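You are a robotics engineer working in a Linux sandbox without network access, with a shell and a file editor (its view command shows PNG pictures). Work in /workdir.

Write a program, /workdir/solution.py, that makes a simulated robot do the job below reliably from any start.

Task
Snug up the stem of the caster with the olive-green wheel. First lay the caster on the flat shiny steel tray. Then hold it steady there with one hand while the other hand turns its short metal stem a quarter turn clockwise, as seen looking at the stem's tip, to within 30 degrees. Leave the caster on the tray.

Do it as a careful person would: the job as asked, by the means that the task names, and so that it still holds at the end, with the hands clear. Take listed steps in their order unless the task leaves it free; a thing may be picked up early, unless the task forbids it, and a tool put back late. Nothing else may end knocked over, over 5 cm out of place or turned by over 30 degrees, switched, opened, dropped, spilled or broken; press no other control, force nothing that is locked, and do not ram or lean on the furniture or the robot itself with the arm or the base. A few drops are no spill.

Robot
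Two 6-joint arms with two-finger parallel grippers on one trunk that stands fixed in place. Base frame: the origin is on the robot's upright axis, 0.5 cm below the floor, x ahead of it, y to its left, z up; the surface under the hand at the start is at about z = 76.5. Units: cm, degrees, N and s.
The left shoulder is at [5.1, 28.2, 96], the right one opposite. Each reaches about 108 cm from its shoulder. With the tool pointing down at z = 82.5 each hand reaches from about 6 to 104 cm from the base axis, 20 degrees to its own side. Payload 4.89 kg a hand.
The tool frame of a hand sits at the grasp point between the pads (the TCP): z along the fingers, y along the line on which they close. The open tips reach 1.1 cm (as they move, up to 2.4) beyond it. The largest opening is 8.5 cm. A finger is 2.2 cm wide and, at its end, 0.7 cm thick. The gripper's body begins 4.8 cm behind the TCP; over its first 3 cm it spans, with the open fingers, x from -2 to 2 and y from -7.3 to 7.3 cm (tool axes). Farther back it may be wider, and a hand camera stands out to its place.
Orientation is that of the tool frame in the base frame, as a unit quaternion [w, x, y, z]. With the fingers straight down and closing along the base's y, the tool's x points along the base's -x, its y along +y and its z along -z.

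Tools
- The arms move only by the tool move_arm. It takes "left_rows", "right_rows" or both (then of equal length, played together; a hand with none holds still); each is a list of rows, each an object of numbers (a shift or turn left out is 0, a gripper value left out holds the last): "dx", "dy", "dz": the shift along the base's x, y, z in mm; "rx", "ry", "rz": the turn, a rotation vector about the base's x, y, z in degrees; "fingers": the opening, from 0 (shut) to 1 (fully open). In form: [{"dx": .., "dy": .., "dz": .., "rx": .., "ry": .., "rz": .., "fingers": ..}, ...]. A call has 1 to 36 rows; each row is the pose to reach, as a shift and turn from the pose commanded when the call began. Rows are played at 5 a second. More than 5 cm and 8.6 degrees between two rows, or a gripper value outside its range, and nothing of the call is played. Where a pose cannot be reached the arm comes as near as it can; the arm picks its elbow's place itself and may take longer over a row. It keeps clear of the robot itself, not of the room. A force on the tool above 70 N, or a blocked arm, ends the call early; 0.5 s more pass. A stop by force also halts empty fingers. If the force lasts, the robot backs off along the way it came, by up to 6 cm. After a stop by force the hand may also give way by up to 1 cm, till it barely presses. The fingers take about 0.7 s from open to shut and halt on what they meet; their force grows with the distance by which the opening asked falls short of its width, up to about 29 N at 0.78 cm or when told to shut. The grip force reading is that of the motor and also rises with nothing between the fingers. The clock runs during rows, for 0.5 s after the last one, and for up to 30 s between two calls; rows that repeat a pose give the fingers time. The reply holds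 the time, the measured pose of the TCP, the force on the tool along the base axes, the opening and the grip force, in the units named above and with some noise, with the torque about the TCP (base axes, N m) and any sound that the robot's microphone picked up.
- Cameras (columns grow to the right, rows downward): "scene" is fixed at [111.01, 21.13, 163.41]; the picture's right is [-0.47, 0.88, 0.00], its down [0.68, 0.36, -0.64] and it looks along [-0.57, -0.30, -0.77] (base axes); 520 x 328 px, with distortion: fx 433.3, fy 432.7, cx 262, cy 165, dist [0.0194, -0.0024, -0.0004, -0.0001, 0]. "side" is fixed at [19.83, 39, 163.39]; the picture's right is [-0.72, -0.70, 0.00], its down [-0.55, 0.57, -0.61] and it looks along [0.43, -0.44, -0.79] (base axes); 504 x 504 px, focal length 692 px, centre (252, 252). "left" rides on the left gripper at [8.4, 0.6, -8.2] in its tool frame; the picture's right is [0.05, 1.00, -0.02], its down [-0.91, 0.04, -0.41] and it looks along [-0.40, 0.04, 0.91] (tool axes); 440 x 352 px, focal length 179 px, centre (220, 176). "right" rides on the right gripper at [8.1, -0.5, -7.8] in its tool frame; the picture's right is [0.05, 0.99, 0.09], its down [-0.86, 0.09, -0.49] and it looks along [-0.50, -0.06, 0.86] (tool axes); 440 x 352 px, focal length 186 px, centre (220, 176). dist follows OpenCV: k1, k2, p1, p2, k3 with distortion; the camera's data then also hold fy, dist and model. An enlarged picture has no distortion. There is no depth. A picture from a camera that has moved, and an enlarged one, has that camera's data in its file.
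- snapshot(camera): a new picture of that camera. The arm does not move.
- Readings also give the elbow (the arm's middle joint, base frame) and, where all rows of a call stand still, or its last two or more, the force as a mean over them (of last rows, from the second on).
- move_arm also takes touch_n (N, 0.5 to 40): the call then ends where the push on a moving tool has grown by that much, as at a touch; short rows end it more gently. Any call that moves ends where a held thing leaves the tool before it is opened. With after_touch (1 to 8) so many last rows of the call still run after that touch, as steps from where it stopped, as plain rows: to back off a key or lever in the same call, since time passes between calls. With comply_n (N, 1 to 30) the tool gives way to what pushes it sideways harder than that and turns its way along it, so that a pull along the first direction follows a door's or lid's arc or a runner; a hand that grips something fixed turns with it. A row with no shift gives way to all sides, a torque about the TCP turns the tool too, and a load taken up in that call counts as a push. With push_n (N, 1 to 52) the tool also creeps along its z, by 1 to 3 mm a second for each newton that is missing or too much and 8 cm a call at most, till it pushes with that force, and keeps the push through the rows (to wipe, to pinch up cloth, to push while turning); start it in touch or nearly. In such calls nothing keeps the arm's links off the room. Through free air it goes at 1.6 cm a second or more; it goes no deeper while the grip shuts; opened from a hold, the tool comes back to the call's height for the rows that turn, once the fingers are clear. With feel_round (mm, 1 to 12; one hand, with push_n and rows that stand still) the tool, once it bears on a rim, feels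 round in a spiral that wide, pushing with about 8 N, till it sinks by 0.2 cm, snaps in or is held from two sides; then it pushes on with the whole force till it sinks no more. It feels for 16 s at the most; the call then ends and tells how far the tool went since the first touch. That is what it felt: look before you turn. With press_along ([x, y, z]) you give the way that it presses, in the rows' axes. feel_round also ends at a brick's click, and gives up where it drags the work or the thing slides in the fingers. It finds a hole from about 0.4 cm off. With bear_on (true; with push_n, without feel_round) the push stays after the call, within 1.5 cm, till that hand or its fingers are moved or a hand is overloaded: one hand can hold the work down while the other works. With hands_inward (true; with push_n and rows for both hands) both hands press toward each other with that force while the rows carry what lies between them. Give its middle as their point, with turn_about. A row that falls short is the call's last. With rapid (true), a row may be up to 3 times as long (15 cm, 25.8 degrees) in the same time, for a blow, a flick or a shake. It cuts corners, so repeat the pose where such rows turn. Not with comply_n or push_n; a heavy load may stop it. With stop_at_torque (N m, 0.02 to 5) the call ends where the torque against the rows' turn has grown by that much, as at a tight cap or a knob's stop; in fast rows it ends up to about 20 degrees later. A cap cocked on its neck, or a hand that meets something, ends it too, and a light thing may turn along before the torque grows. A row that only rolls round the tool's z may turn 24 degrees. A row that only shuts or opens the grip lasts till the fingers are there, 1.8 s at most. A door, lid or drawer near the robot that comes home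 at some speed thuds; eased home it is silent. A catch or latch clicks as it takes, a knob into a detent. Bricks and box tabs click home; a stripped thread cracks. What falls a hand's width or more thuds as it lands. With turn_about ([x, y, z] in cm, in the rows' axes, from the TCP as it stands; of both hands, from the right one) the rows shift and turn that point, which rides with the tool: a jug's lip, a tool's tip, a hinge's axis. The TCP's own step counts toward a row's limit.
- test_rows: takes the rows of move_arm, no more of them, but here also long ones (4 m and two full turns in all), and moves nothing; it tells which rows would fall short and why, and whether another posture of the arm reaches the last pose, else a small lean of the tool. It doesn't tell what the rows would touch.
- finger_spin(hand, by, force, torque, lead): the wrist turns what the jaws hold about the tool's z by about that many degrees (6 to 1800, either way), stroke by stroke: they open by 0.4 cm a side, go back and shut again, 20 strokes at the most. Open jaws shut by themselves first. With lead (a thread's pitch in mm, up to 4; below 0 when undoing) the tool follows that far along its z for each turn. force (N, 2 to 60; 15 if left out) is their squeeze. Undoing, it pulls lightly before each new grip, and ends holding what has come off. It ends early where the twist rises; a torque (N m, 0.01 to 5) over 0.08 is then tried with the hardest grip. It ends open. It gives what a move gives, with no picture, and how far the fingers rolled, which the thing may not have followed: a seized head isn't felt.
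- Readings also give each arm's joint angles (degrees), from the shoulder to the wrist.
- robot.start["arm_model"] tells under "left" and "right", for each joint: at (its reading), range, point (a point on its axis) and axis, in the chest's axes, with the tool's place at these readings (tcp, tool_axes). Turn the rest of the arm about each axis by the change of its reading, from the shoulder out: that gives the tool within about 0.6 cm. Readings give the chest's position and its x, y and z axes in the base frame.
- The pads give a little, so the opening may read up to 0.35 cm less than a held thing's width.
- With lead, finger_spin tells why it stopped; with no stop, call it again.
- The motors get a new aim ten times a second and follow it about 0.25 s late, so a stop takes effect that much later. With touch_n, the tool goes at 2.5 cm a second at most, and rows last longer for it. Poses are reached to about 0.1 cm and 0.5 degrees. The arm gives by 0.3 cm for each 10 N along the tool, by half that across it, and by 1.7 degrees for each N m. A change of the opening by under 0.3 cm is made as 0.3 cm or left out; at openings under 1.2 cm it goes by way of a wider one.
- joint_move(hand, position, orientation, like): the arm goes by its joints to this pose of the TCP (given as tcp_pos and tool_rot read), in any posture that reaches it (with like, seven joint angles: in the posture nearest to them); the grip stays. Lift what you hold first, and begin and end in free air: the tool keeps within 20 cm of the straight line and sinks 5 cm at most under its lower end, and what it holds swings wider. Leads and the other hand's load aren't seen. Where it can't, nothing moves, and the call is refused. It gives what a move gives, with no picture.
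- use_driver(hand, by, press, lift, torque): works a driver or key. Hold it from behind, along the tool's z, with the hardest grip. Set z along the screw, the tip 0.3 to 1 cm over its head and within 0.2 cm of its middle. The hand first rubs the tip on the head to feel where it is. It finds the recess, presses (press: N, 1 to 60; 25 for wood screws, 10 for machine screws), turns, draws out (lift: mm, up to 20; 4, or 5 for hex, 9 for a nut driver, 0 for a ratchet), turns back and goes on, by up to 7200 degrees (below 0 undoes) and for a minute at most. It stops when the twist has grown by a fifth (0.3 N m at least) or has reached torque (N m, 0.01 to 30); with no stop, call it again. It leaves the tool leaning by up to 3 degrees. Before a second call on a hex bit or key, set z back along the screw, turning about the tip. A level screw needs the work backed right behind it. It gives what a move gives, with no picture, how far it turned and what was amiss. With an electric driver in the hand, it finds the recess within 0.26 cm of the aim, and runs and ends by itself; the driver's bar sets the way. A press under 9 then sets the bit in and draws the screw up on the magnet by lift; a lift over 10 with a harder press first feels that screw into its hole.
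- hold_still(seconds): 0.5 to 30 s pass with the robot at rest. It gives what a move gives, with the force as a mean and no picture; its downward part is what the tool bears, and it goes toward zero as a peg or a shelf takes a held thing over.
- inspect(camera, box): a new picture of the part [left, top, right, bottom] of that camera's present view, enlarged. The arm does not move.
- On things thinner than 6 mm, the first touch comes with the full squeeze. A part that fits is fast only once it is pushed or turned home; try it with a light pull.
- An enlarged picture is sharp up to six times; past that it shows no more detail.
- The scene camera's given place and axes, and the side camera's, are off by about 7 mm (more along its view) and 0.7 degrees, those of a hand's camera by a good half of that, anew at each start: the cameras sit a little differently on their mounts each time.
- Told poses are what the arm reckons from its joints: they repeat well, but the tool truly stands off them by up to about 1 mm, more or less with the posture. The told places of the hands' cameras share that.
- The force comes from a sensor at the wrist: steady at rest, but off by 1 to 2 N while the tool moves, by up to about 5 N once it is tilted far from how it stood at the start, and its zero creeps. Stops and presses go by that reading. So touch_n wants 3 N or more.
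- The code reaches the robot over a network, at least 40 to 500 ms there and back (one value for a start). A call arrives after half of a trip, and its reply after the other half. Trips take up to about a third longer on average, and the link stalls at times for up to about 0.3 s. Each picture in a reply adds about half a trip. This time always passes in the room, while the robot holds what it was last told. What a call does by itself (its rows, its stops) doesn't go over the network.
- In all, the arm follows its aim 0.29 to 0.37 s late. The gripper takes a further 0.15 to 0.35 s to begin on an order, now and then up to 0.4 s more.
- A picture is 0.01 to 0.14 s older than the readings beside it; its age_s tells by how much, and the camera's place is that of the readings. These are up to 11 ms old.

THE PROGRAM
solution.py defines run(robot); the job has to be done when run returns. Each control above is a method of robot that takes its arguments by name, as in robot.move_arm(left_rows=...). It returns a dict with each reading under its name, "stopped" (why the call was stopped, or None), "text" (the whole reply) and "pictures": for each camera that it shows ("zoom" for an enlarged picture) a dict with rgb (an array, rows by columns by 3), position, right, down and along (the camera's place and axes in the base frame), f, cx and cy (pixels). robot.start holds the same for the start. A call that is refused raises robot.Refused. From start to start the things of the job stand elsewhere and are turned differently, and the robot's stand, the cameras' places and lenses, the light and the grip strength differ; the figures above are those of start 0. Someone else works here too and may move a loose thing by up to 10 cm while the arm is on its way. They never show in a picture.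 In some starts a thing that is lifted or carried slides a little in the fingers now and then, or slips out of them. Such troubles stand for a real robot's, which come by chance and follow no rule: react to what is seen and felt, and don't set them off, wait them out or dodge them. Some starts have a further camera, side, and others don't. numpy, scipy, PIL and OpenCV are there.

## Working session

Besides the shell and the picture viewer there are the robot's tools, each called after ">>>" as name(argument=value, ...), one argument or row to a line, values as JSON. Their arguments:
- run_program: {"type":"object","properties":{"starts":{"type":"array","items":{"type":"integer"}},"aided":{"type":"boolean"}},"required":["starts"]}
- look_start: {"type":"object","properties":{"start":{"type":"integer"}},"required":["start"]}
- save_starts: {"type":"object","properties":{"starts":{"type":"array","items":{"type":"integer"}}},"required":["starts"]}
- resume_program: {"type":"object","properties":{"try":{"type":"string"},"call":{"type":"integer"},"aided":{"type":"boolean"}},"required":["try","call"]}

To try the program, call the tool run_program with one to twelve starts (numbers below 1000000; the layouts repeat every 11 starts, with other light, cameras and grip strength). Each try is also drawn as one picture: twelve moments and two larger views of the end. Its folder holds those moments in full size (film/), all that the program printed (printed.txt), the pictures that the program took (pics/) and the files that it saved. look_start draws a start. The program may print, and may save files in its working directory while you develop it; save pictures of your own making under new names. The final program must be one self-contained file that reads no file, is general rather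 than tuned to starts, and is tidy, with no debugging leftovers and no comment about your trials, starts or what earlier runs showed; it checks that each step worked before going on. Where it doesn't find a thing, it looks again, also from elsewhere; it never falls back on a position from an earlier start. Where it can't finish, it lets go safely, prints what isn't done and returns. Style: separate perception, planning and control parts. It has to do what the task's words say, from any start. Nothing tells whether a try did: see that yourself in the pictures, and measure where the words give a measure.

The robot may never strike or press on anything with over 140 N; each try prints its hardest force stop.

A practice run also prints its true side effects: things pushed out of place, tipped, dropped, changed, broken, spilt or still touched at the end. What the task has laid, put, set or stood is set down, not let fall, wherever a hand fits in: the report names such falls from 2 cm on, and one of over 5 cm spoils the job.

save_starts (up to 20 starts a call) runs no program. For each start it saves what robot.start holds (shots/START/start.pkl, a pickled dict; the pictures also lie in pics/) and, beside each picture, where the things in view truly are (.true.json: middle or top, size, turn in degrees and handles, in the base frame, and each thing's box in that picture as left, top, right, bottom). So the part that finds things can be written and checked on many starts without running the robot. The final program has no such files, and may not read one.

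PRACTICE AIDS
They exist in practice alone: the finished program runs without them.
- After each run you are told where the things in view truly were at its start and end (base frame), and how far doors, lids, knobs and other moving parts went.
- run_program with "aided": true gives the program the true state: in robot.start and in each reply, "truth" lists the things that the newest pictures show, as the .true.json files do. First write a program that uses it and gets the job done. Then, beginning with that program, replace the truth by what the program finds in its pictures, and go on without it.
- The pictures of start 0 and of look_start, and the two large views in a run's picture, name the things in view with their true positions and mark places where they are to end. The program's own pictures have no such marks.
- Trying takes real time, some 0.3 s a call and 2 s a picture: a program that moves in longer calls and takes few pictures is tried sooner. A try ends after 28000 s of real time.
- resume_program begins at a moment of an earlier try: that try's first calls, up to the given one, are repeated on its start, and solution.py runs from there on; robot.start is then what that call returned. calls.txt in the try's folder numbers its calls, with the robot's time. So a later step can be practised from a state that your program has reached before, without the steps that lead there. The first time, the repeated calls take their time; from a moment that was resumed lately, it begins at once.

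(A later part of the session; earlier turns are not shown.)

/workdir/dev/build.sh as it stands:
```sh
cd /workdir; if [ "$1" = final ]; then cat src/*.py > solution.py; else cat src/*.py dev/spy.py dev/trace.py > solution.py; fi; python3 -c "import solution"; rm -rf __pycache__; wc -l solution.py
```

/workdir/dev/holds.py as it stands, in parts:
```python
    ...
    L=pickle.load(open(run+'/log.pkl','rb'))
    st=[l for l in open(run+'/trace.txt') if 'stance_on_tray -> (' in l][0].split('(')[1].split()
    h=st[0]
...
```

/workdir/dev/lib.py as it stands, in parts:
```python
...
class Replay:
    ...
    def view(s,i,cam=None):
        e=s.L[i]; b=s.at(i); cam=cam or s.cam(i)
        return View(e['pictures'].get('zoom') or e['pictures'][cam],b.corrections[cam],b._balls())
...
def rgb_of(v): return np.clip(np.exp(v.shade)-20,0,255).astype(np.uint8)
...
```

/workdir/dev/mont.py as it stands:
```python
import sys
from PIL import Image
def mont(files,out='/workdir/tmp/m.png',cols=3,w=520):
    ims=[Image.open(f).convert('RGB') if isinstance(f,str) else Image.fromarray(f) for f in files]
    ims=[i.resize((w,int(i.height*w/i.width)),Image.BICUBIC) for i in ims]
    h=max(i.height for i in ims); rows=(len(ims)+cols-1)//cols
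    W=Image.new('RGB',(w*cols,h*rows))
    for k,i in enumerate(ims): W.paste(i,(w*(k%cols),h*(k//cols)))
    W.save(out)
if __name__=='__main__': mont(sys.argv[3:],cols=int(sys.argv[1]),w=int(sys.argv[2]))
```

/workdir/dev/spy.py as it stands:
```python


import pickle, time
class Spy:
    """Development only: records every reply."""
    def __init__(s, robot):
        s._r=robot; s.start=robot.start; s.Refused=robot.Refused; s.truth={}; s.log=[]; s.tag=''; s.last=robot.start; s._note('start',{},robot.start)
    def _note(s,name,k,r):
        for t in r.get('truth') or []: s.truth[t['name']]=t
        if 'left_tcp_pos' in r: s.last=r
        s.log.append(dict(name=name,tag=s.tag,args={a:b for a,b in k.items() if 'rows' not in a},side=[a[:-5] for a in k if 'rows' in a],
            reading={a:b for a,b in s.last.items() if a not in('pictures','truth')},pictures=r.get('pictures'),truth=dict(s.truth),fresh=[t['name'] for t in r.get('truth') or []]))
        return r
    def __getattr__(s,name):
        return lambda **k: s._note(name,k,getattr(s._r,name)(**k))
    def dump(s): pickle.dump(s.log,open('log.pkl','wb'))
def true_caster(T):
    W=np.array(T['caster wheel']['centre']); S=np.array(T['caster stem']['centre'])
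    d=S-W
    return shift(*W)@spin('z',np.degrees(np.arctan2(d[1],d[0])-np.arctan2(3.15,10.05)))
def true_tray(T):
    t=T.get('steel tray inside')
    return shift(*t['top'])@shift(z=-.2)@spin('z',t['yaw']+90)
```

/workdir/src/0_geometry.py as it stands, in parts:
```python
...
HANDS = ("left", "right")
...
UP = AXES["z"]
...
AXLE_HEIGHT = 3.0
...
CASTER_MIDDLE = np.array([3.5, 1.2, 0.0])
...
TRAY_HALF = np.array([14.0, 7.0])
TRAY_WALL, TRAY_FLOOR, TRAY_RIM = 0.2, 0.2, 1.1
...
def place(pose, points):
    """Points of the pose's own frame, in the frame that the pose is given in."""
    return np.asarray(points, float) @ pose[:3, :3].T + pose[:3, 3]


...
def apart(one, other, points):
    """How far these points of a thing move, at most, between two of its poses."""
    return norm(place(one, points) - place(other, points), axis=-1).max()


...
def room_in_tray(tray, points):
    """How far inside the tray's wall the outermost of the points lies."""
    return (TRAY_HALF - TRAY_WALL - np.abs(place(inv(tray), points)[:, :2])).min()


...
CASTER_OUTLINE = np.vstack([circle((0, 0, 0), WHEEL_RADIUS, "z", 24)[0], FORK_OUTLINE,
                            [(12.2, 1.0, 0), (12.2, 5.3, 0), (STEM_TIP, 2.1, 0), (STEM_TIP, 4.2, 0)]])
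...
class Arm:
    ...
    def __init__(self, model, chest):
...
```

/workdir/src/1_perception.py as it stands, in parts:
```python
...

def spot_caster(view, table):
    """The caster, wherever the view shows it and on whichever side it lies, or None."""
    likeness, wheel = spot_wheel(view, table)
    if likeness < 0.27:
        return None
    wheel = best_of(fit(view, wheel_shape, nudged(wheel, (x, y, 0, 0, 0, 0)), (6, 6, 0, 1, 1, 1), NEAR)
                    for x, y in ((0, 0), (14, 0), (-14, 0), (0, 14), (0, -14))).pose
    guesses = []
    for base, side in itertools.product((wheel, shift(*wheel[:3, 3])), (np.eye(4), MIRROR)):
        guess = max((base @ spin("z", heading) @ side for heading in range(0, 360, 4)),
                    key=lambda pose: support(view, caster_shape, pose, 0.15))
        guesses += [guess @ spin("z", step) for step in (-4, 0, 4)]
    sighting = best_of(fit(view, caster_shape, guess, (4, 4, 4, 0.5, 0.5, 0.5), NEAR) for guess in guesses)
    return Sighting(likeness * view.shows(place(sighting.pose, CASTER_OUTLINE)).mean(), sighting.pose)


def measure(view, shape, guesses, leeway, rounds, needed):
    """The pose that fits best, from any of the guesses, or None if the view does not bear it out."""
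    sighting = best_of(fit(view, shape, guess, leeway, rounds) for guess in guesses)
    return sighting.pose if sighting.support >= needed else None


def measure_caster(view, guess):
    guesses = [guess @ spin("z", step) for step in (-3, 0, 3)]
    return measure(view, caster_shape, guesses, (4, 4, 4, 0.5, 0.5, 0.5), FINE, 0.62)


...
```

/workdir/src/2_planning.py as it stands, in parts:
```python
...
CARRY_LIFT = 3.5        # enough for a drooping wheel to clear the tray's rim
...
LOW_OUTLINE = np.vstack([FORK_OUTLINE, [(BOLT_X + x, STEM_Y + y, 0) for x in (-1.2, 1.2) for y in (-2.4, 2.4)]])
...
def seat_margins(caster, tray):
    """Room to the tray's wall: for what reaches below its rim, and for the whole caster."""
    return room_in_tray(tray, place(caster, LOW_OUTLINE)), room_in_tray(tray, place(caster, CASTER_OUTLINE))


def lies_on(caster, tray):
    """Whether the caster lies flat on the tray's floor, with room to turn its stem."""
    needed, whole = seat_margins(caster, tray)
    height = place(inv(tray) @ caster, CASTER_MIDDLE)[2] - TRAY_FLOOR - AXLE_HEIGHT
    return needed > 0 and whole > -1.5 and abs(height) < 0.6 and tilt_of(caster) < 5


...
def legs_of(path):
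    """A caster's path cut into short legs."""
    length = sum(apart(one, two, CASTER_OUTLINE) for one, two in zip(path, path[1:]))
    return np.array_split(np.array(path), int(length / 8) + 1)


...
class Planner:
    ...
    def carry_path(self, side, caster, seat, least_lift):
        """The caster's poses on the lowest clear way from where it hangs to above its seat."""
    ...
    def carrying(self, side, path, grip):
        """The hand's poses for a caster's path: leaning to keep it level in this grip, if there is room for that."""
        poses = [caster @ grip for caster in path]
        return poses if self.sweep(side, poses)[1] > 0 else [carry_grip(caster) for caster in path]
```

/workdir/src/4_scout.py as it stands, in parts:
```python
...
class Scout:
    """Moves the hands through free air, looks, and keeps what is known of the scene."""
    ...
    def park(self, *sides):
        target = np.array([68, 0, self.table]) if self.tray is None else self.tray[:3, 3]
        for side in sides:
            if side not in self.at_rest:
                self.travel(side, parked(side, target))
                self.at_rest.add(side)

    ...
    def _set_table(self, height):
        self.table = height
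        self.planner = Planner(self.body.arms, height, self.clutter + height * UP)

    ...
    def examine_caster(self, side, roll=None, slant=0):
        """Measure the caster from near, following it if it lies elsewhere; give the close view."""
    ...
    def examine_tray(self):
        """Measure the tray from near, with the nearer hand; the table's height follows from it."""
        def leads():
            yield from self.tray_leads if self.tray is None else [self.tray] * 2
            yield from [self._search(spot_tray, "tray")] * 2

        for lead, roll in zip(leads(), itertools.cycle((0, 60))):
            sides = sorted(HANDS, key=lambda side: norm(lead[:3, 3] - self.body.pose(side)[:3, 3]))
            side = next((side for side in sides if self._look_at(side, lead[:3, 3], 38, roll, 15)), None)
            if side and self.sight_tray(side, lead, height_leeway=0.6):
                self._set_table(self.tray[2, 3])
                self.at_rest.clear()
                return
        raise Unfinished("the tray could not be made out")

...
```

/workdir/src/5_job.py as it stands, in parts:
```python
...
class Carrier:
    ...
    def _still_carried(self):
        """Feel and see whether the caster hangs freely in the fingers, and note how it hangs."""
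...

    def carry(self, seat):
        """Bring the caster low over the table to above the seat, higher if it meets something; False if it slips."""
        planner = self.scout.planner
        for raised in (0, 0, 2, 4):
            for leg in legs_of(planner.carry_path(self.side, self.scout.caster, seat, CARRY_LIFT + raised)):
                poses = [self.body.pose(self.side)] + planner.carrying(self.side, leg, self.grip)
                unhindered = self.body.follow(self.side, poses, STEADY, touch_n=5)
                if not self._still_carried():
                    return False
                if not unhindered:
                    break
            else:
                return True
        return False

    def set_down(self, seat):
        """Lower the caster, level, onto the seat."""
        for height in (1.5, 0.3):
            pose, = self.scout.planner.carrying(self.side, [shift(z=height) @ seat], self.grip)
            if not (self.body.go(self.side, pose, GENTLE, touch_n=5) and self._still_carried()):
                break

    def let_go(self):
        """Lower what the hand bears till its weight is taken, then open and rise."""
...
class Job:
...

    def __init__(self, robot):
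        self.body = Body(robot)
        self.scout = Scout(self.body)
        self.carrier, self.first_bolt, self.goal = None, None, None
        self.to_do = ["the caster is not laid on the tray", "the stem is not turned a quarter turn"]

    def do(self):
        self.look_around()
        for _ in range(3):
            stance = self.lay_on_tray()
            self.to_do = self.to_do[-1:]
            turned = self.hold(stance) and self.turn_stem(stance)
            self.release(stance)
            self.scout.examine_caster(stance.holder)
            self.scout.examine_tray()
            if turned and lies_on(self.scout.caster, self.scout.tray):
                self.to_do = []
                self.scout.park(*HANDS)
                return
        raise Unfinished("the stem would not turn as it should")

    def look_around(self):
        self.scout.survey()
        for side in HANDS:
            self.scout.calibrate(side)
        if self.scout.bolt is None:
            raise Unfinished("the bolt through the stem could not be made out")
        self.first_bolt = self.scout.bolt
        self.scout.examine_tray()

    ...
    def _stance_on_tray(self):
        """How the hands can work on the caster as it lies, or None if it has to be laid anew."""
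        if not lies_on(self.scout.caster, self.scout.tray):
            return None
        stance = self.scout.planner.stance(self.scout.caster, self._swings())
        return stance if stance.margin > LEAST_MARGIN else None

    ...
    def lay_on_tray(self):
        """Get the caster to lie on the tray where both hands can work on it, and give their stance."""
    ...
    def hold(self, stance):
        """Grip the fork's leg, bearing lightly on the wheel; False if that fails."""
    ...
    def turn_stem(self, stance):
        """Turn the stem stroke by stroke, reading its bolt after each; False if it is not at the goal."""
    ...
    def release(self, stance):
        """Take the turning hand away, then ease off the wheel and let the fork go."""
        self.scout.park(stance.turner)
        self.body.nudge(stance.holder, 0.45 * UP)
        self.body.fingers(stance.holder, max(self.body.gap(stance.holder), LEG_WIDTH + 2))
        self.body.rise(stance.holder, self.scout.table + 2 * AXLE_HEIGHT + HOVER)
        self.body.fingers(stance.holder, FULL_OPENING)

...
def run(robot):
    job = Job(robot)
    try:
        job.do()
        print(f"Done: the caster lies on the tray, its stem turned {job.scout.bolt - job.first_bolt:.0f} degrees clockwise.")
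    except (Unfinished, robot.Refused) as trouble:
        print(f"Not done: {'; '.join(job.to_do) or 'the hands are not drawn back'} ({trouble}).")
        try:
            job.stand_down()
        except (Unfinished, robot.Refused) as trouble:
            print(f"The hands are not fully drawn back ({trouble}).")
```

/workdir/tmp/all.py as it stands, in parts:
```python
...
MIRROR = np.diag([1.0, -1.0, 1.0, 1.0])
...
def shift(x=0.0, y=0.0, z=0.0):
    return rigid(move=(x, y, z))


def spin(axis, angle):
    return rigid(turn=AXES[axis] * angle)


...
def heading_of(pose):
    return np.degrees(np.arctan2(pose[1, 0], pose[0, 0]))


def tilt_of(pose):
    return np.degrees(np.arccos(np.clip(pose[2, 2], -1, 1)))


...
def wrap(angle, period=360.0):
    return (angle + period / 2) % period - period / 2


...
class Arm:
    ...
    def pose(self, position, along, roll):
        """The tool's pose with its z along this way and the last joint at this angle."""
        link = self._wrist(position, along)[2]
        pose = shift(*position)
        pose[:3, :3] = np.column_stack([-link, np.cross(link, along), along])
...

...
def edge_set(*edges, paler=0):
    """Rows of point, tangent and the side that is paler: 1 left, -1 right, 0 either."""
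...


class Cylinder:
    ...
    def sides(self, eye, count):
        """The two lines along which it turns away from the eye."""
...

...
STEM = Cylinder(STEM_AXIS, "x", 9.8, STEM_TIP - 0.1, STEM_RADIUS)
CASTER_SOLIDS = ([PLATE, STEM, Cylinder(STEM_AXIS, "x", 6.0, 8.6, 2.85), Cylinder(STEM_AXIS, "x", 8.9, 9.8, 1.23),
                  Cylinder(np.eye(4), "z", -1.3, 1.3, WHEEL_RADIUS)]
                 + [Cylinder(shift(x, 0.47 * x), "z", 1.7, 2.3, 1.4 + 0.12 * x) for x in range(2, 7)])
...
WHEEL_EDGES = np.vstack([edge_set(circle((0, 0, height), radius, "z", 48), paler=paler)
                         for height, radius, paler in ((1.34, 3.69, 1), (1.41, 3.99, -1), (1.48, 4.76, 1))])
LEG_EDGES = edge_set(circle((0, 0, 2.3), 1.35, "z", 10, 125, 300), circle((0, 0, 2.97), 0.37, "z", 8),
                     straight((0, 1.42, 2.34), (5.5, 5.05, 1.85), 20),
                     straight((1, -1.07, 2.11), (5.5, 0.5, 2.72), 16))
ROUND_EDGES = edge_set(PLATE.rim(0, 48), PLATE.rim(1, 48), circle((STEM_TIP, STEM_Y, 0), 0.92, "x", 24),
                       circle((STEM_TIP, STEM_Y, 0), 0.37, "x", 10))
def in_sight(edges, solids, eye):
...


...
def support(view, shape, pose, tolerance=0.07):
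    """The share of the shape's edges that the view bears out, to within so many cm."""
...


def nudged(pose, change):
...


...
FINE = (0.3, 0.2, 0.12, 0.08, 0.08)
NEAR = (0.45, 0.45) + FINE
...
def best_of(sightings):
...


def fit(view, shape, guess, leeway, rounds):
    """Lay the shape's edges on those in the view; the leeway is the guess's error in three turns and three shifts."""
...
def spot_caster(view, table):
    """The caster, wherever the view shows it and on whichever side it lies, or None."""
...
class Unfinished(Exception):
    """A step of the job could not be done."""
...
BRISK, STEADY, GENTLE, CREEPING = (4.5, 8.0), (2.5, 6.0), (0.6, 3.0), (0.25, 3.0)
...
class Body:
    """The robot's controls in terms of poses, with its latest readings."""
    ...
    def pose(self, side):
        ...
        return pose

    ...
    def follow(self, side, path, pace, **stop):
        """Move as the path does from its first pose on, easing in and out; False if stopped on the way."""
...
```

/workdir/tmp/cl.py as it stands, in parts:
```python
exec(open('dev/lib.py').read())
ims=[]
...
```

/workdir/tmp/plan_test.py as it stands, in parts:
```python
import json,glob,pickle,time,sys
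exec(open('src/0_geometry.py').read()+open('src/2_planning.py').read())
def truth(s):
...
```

View /workdir/tmp/cl.png

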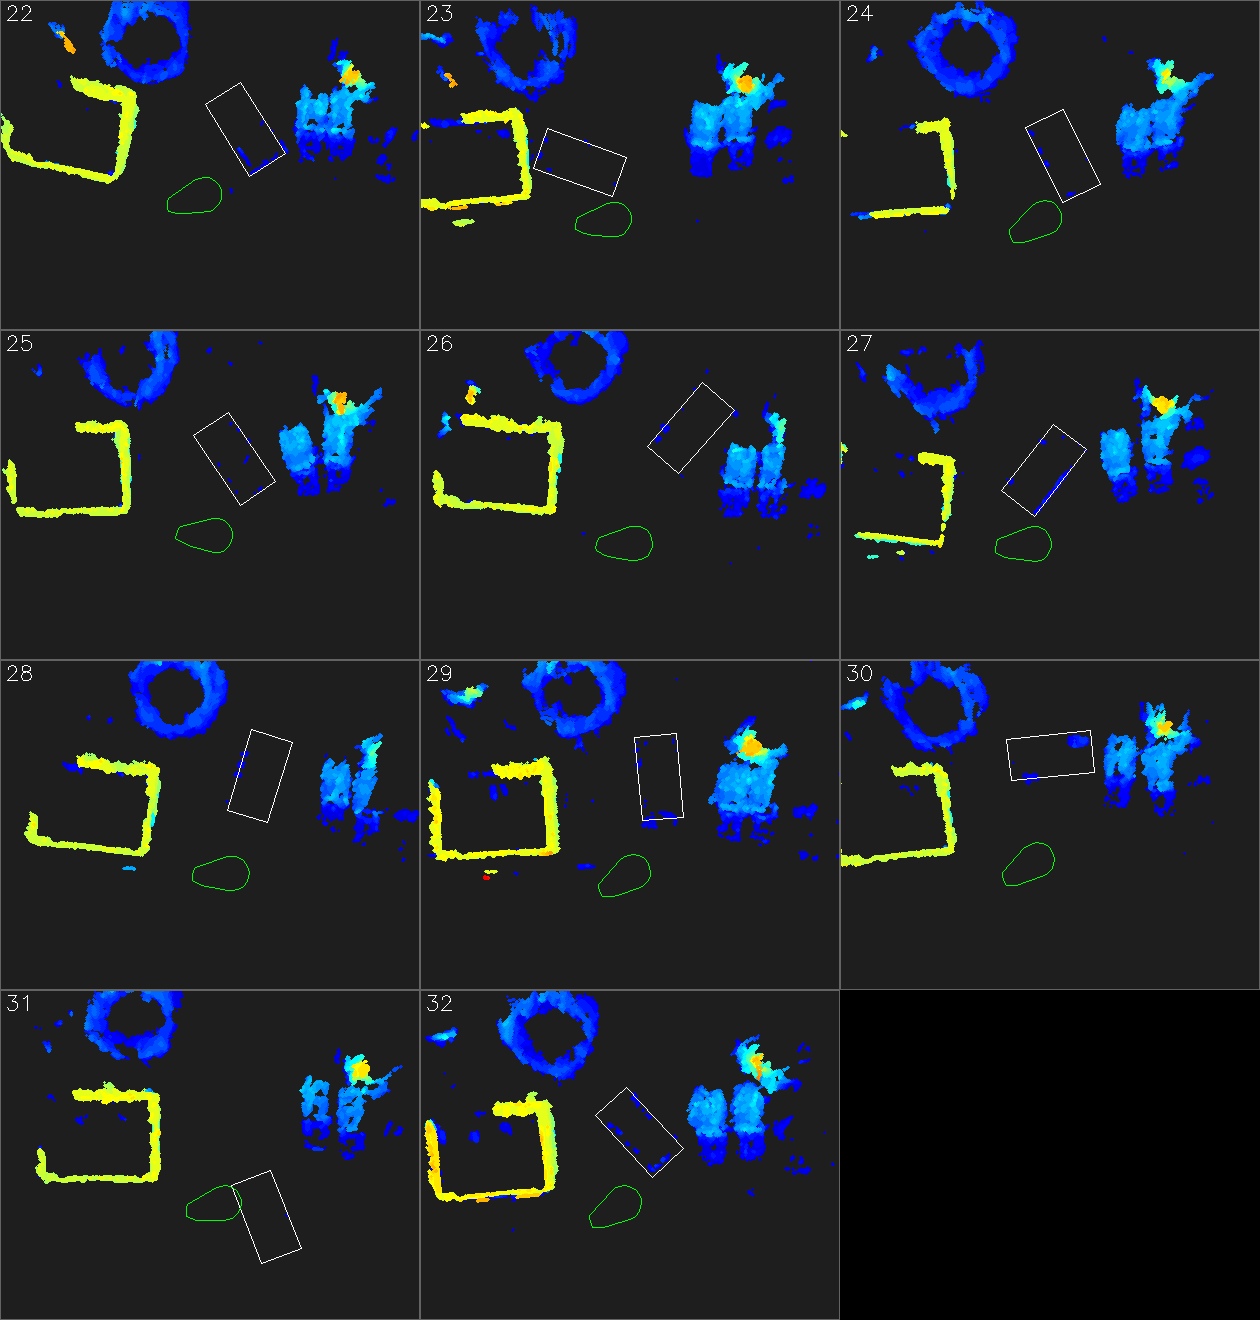

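```bash
cd /workdir && grep -H "measure caster_shape 0.62" runs/01[12]_*/trace.txt | awk '{s=$5; sub(/\(/,"",s); print s,$1}' | sort | head -8; grep -H "measure caster_shape 0.45" runs/01[12]_*/trace.txt | awk '{s=$5; sub(/\(/,"",s); print s,$1}' | sort | head -4
cat > tmp/sup.py <<'E'
exec(open('dev/lib.py').read())
import re
def rest_shape(eye):
    edges = np.vstack([ROUND_EDGES, edge_set(*STEM.sides(eye, 10))])
    return np.vstack([in_sight(edges, CASTER_SOLIDS, eye), LEG_EDGES])
def wh(eye): return in_sight(WHEEL_EDGES,CASTER_SOLIDS,eye)
ims=[]
for run in ('runs/012_start27','runs/012_start30','runs/011_start16','runs/011_start1'):
    R=Replay(run)
    for l in open(run+'/trace.txt'):
        m=re.match(r'(\d+) +measure caster_shape 0.62 \(([\d.]+) <(\S+) (\S+) (\S+) h(\S+)',l)
        if not m or int(m[1])>48: continue
        v=R.view(int(m[1])); g=shift(*map(float,m.group(3,4,5)))@spin('z',float(m[6]))
        s=fit(v,caster_shape,g,(4,4,4,.5,.5,.5),NEAR)
        wr=[fit(v,caster_shape,s.pose@spin('z',a)@M,(4,4,4,.5,.5,.5),NEAR) for a,M in [(a,np.eye(4)) for a in (-20,20,90,180)]+[(a,MIRROR) for a in (35,45,54,62)]]
        w=best_of(wr)
        print(run[-7:],m[1],'all %.2f wheel %.2f rest %.2f | wrong all %.2f rest %.2f'%(s.support,support(v,wh,s.pose),support(v,rest_shape,s.pose),w.support,support(v,rest_shape,w.pose)))
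        if s.support<.72: ims.append(cv2.resize(rgb_of(v),(440,352)))
cv2.imwrite('tmp/low.png',np.hstack(ims[:3])[...,::-1])
E
python3 tmp/sup.py
```

```text
0.67 runs/012_start27/trace.txt:35
0.68 runs/012_start30/trace.txt:59
0.71 runs/011_start16/trace.txt:35
0.71 runs/012_start27/trace.txt:94
0.72 runs/012_start30/trace.txt:54
0.73 runs/012_start22/trace.txt:35
0.73 runs/012_start27/trace.txt:54
0.73 runs/012_start28/trace.txt:58
0.55 runs/012_start27/trace.txt:107
0.56 runs/012_start27/trace.txt:117
0.60 runs/012_start27/trace.txt:127
0.60 runs/012_start32/trace.txt:125
start27 32 all 0.81 wheel 0.84 rest 0.72 | wrong all 0.60 rest 0.35
start27 35 all 0.66 wheel 0.83 rest 0.47 | wrong all 0.51 rest 0.26
start27 38 all 0.79 wheel 0.84 rest 0.68 | wrong all 0.60 rest 0.34
start27 42 all 0.84 wheel 0.85 rest 0.78 | wrong all 0.62 rest 0.37
start27 45 all 0.80 wheel 0.87 rest 0.67 | wrong all 0.65 rest 0.41
start27 48 all 0.87 wheel 0.86 rest 0.82 | wrong all 0.61 rest 0.35
start30 32 all 0.80 wheel 0.84 rest 0.71 | wrong all 0.62 rest 0.39
start30 35 all 0.78 wheel 0.88 rest 0.66 | wrong all 0.56 rest 0.22
start30 38 all 0.78 wheel 0.83 rest 0.68 | wrong all 0.57 rest 0.29
start30 42 all 0.73 wheel 0.83 rest 0.60 | wrong all 0.58 rest 0.32
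start30 45 all 0.79 wheel 0.87 rest 0.66 | wrong all 0.56 rest 0.24
start30 48 all 0.79 wheel 0.85 rest 0.68 | wrong all 0.60 rest 0.33
start16 32 all 0.84 wheel 0.88 rest 0.74 | wrong all 0.62 rest 0.34
start16 35 all 0.78 wheel 0.86 rest 0.67 | wrong all 0.54 rest 0.28
start16 38 all 0.84 wheel 0.87 rest 0.76 | wrong all 0.62 rest 0.36
start16 42 all 0.85 wheel 0.87 rest 0.78 | wrong all 0.64 rest 0.38
start16 45 all 0.80 wheel 0.87 rest 0.66 | wrong all 0.67 rest 0.43
start16 48 all 0.86 wheel 0.87 rest 0.79 | wrong all 0.60 rest 0.32
_start1 32 all 0.87 wheel 0.87 rest 0.81 | wrong all 0.63 rest 0.37
_start1 35 all 0.84 wheel 0.89 rest 0.74 | wrong all 0.55 rest 0.26
_start1 38 all 0.86 wheel 0.88 rest 0.78 | wrong all 0.62 rest 0.26
_start1 42 all 0.84 wheel 0.88 rest 0.75 | wrong all 0.62 rest 0.34
_start1 45 all 0.81 wheel 0.88 rest 0.68 | wrong all 0.65 rest 0.40
_start1 48 all 0.86 wheel 0.88 rest 0.78 | wrong all 0.61 rest 0.33
```

View /workdir/tmp/low.png

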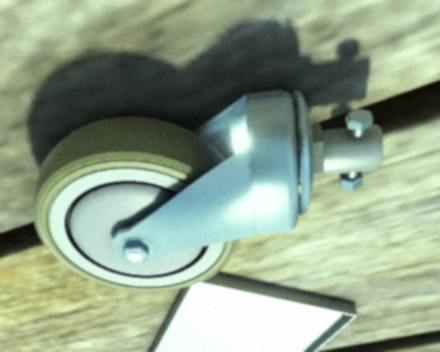

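```bash
cd /workdir && cat > tmp/sup2.py <<'E'
exec(open('dev/lib.py').read())
import re
def casters_about(view, wheel):
    for side in (np.eye(4), MIRROR):
        guess = max((wheel @ spin("z", heading) @ side for heading in range(0, 360, 4)), key=lambda pose: support(view, caster_shape, pose, 0.15))
        yield from (guess @ spin("z", step) for step in (-3, 0, 3))
LW=(4,4,4,.5,.5,.5)
for run in sys.argv[1:]:
    R=Replay(run)
    for l in open(run+'/trace.txt'):
        m=re.match(r'(\d+) +measure caster_shape 0.62 \(([\d.]+) <(\S+) (\S+) (\S+) h(\S+)',l)
        if not m or (float(m[2])>0.78): continue
        i=int(m[1]); v=R.view(i); g=spot_caster(R.view(i-1),float(m[5])-3).pose
        th=R.L[i]['truth']['swivel caster']['yaw']+90
        a=best_of(fit(v,caster_shape,g@spin('z',s),LW,FINE) for s in (-3,0,3))
        t=time.time()
        b=best_of(fit(v,caster_shape,p,LW,FINE) for base in (g,shift(*g[:3,3])) for p in casters_about(v,base))
        t=time.time()-t
        c=best_of(fit(v,caster_shape,nudged(g,(0,y,z,0,0,0)),LW,FINE) for y in (-3,0,3) for z in (-3,0,3))
        d=best_of([b]+[fit(v,caster_shape,nudged(b.pose,np.random.randn(6)*(2,2,2,.2,.2,.2)),LW,FINE) for _ in range(30)])
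        print(run[-7:],i,' | '.join('%.2f dh%+.1f t%.1f z%.2f'%(s.support,wrap(heading_of(s.pose)-th),tilt_of(s.pose),s.pose[2,3]) for s in (a,b,c,d)),'%.1fs'%t,flush=True)
E
export OMP_NUM_THREADS=1 OPENBLAS_NUM_THREADS=1; (python3 tmp/sup2.py runs/011_* runs/012_start3* > tmp/p1.txt &  python3 tmp/sup2.py runs/012_start2* > tmp/p2.txt; wait); cat tmp/p1.txt tmp/p2.txt | awk '{if ($18-$3>0.015) print}'; cat tmp/p1.txt tmp/p2.txt | wc -l
```

```text
start16 35 0.75 dh+0.2 t0.9 z79.77 | 0.75 dh+0.2 t0.9 z79.77 | 0.78 dh-0.1 t0.7 z79.76 | 0.78 dh-0.0 t0.8 z79.77 0.6s
_start3 35 0.74 dh-0.9 t0.5 z79.71 | 0.74 dh-0.9 t0.5 z79.71 | 0.76 dh-0.7 t0.3 z79.72 | 0.76 dh-0.7 t0.4 z79.72 0.6s
_start8 45 0.75 dh+0.7 t1.0 z78.65 | 0.75 dh+0.6 t0.9 z78.68 | 0.75 dh+0.7 t1.0 z78.65 | 0.78 dh+0.6 t0.6 z78.75 0.6s
start27 35 0.67 dh+0.2 t0.5 z78.65 | 0.72 dh-0.2 t0.1 z78.80 | 0.72 dh-0.2 t0.1 z78.81 | 0.72 dh-0.1 t0.1 z78.81 0.7s
56
```

```bash
cd /workdir && python3 - <<'E'
def sub(p,*pairs):
    s=open(p).read()
    for a,b in zip(pairs[::2],pairs[1::2]):
        assert s.count(a)==1,(p,a,s.count(a)); s=s.replace(a,b)
    open(p,'w').write(s)
sub('src/1_perception.py',
'''def spot_caster(view, table):
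''','''def casters_about(view, wheel):
    """Likely poses of a caster that has about this wheel, lying on either side."""
    for base, side in itertools.product((wheel, shift(*wheel[:3, 3])), (np.eye(4), MIRROR)):
        guess = max((base @ spin("z", heading) @ side for heading in range(0, 360, 4)),
                    key=lambda pose: support(view, caster_shape, pose, 0.15))
        yield from (guess @ spin("z", step) for step in (-3.5, 0, 3.5))


def spot_caster(view, table):
''',
'''    guesses = []
    for base, side in itertools.product((wheel, shift(*wheel[:3, 3])), (np.eye(4), MIRROR)):
        guess = max((base @ spin("z", heading) @ side for heading in range(0, 360, 4)),
                    key=lambda pose: support(view, caster_shape, pose, 0.15))
        guesses += [guess @ spin("z", step) for step in (-4, 0, 4)]
    sighting = best_of(fit(view, caster_shape, guess, (4, 4, 4, 0.5, 0.5, 0.5), NEAR) for guess in guesses)
''','''    sighting = best_of(fit(view, caster_shape, guess, (4, 4, 4, 0.5, 0.5, 0.5), NEAR)
                       for guess in casters_about(view, wheel))
''',
'''    """The caster, wherever the view shows it and on whichever side it lies, or None."""''','''    """The caster, wherever the view shows it, or None."""''',
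'''    guesses = [guess @ spin("z", step) for step in (-3, 0, 3)]
    return measure(view, caster_shape, guesses, (4, 4, 4, 0.5, 0.5, 0.5), FINE, 0.62)
''','''    """The caster lying free, in a close view."""
    return measure(view, caster_shape, casters_about(view, guess), (4, 4, 4, 0.5, 0.5, 0.5), FINE, 0.6)
''')
s=open('src/1_perception.py').read()
s+='''

def off_tray(points, tray):
    """Of points with their heights over the table, those that are neither the tray's rim nor mirrored in it."""
    inside = room_in_tray(tray, points)
    return points[inside < np.where(points[:, 2] < TRAY_RIM + 3, -2.0, 1.5)]
'''
open('src/1_perception.py','w').write(s)
sub('src/0_geometry.py','''    """How far inside the tray's wall the outermost of the points lies."""
    return (TRAY_HALF - TRAY_WALL - np.abs(place(inv(tray), points)[:, :2])).min()
''','''    """How far inside the tray's wall each of the points lies."""
    return (TRAY_HALF - TRAY_WALL - np.abs(place(inv(tray), points)[:, :2])).min(axis=1)
''')
sub('src/2_planning.py',
'''    return room_in_tray(tray, place(caster, LOW_OUTLINE)), room_in_tray(tray, place(caster, CASTER_OUTLINE))
''','''    return [room_in_tray(tray, place(caster, outline)).min() for outline in (LOW_OUTLINE, CASTER_OUTLINE)]
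''',
'''    """Whether the caster lies flat on the tray's floor, with room to turn its stem."""
    needed, whole = seat_margins(caster, tray)
    height = place(inv(tray) @ caster, CASTER_MIDDLE)[2] - TRAY_FLOOR - AXLE_HEIGHT
    return needed > 0 and whole > -1.5 and abs(height) < 0.6 and tilt_of(caster) < 5
''','''    """Whether the caster lies flat on the tray's floor."""
    height = place(inv(tray) @ caster, CASTER_MIDDLE)[2] - TRAY_FLOOR - AXLE_HEIGHT
    return min(seat_margins(caster, tray)) > -1.0 and abs(height) < 0.6 and tilt_of(caster) < 4
''')
sub('src/4_scout.py','''                self._set_table(self.tray[2, 3])
''','''                self.clutter = off_tray(self.clutter, self.tray)
                self._set_table(self.tray[2, 3])
''')
p='src/5_job.py'; s=open(p).read()
a=s.index('    def carry(self, seat):'); b=s.index('    def set_down(self, seat):')
s=s[:a]+'''    def carry(self, seat):
        """Bring the caster low over the table to above the seat; False if it slips out.

        A jolt is either the caster sliding in the fingers, which the hand then allows for,
        or something in the way, which it then goes over.
        """
        planner, lift = self.scout.planner, CARRY_LIFT
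        for _ in range(10):
            for leg in legs_of(planner.carry_path(self.side, self.scout.caster, seat, lift)):
                grip = self.grip
                poses = [self.body.pose(self.side)] + planner.carrying(self.side, leg, grip)
                jolted = not self.body.follow(self.side, poses, STEADY, touch_n=5)
                if not self._still_carried():
                    return False
                if jolted:
                    break
            else:
                return True
            if apart(inv(grip), inv(self.grip), CASTER_OUTLINE) < 0.3:
                lift += 1.0
        return False

'''+s[b:]
a=s.index('    def __init__(self, robot):\n        self.body = Body'); b=s.index('    def look_around(self):')
s=s[:a]+'''    def __init__(self, robot):
        self.body = Body(robot)
        self.scout = Scout(self.body)
        self.carrier, self.first_bolt, self.goal = None, None, None
        self.laid = self.turned = False

    def do(self):
        self.look_around()
        for _ in range(5):
            stance = self.lay_on_tray()
            if self.hold(stance):
                self.turned = self.turn_stem(stance)
            self.release(stance)
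            self.scout.examine_caster(stance.holder)
            self.scout.examine_tray()
            self.laid = lies_on(self.scout.caster, self.scout.tray)
            if self.laid and self.turned:
                self.scout.park(*HANDS)
                return
        raise Unfinished("repeated attempts failed")

    def not_done(self):
        steps = {"the caster is not laid on the tray": self.laid,
                 "the stem is not seen to be turned a quarter turn": self.turned}
        return "; ".join(text for text, done in steps.items() if not done) or "the hands are not drawn back"

'''+s[b:]
open(p,'w').write(s)
sub(p,'''        if not lies_on(self.scout.caster, self.scout.tray):
            return None
''','''        self.laid = lies_on(self.scout.caster, self.scout.tray)
        if not self.laid or seat_margins(self.scout.caster, self.scout.tray)[0] < 0:
            return None
''','0.45 * UP','0.35 * UP',
'''        print(f"Done: the caster lies on the tray, its stem turned {job.scout.bolt - job.first_bolt:.0f} degrees clockwise.")
''','''        turn = job.scout.bolt - job.first_bolt
        print(f"Done: the caster lies on the tray, its stem turned {turn:.0f} degrees clockwise.")
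''',
'''{'; '.join(job.to_do) or 'the hands are not drawn back'}''','{job.not_done()}')
E
sh dev/build.sh; awk 'length>120{print FILENAME": "FNR": "length}' src/*.py
```

```text
1589 solution.py
src/1_perception.py: 405: 121
```

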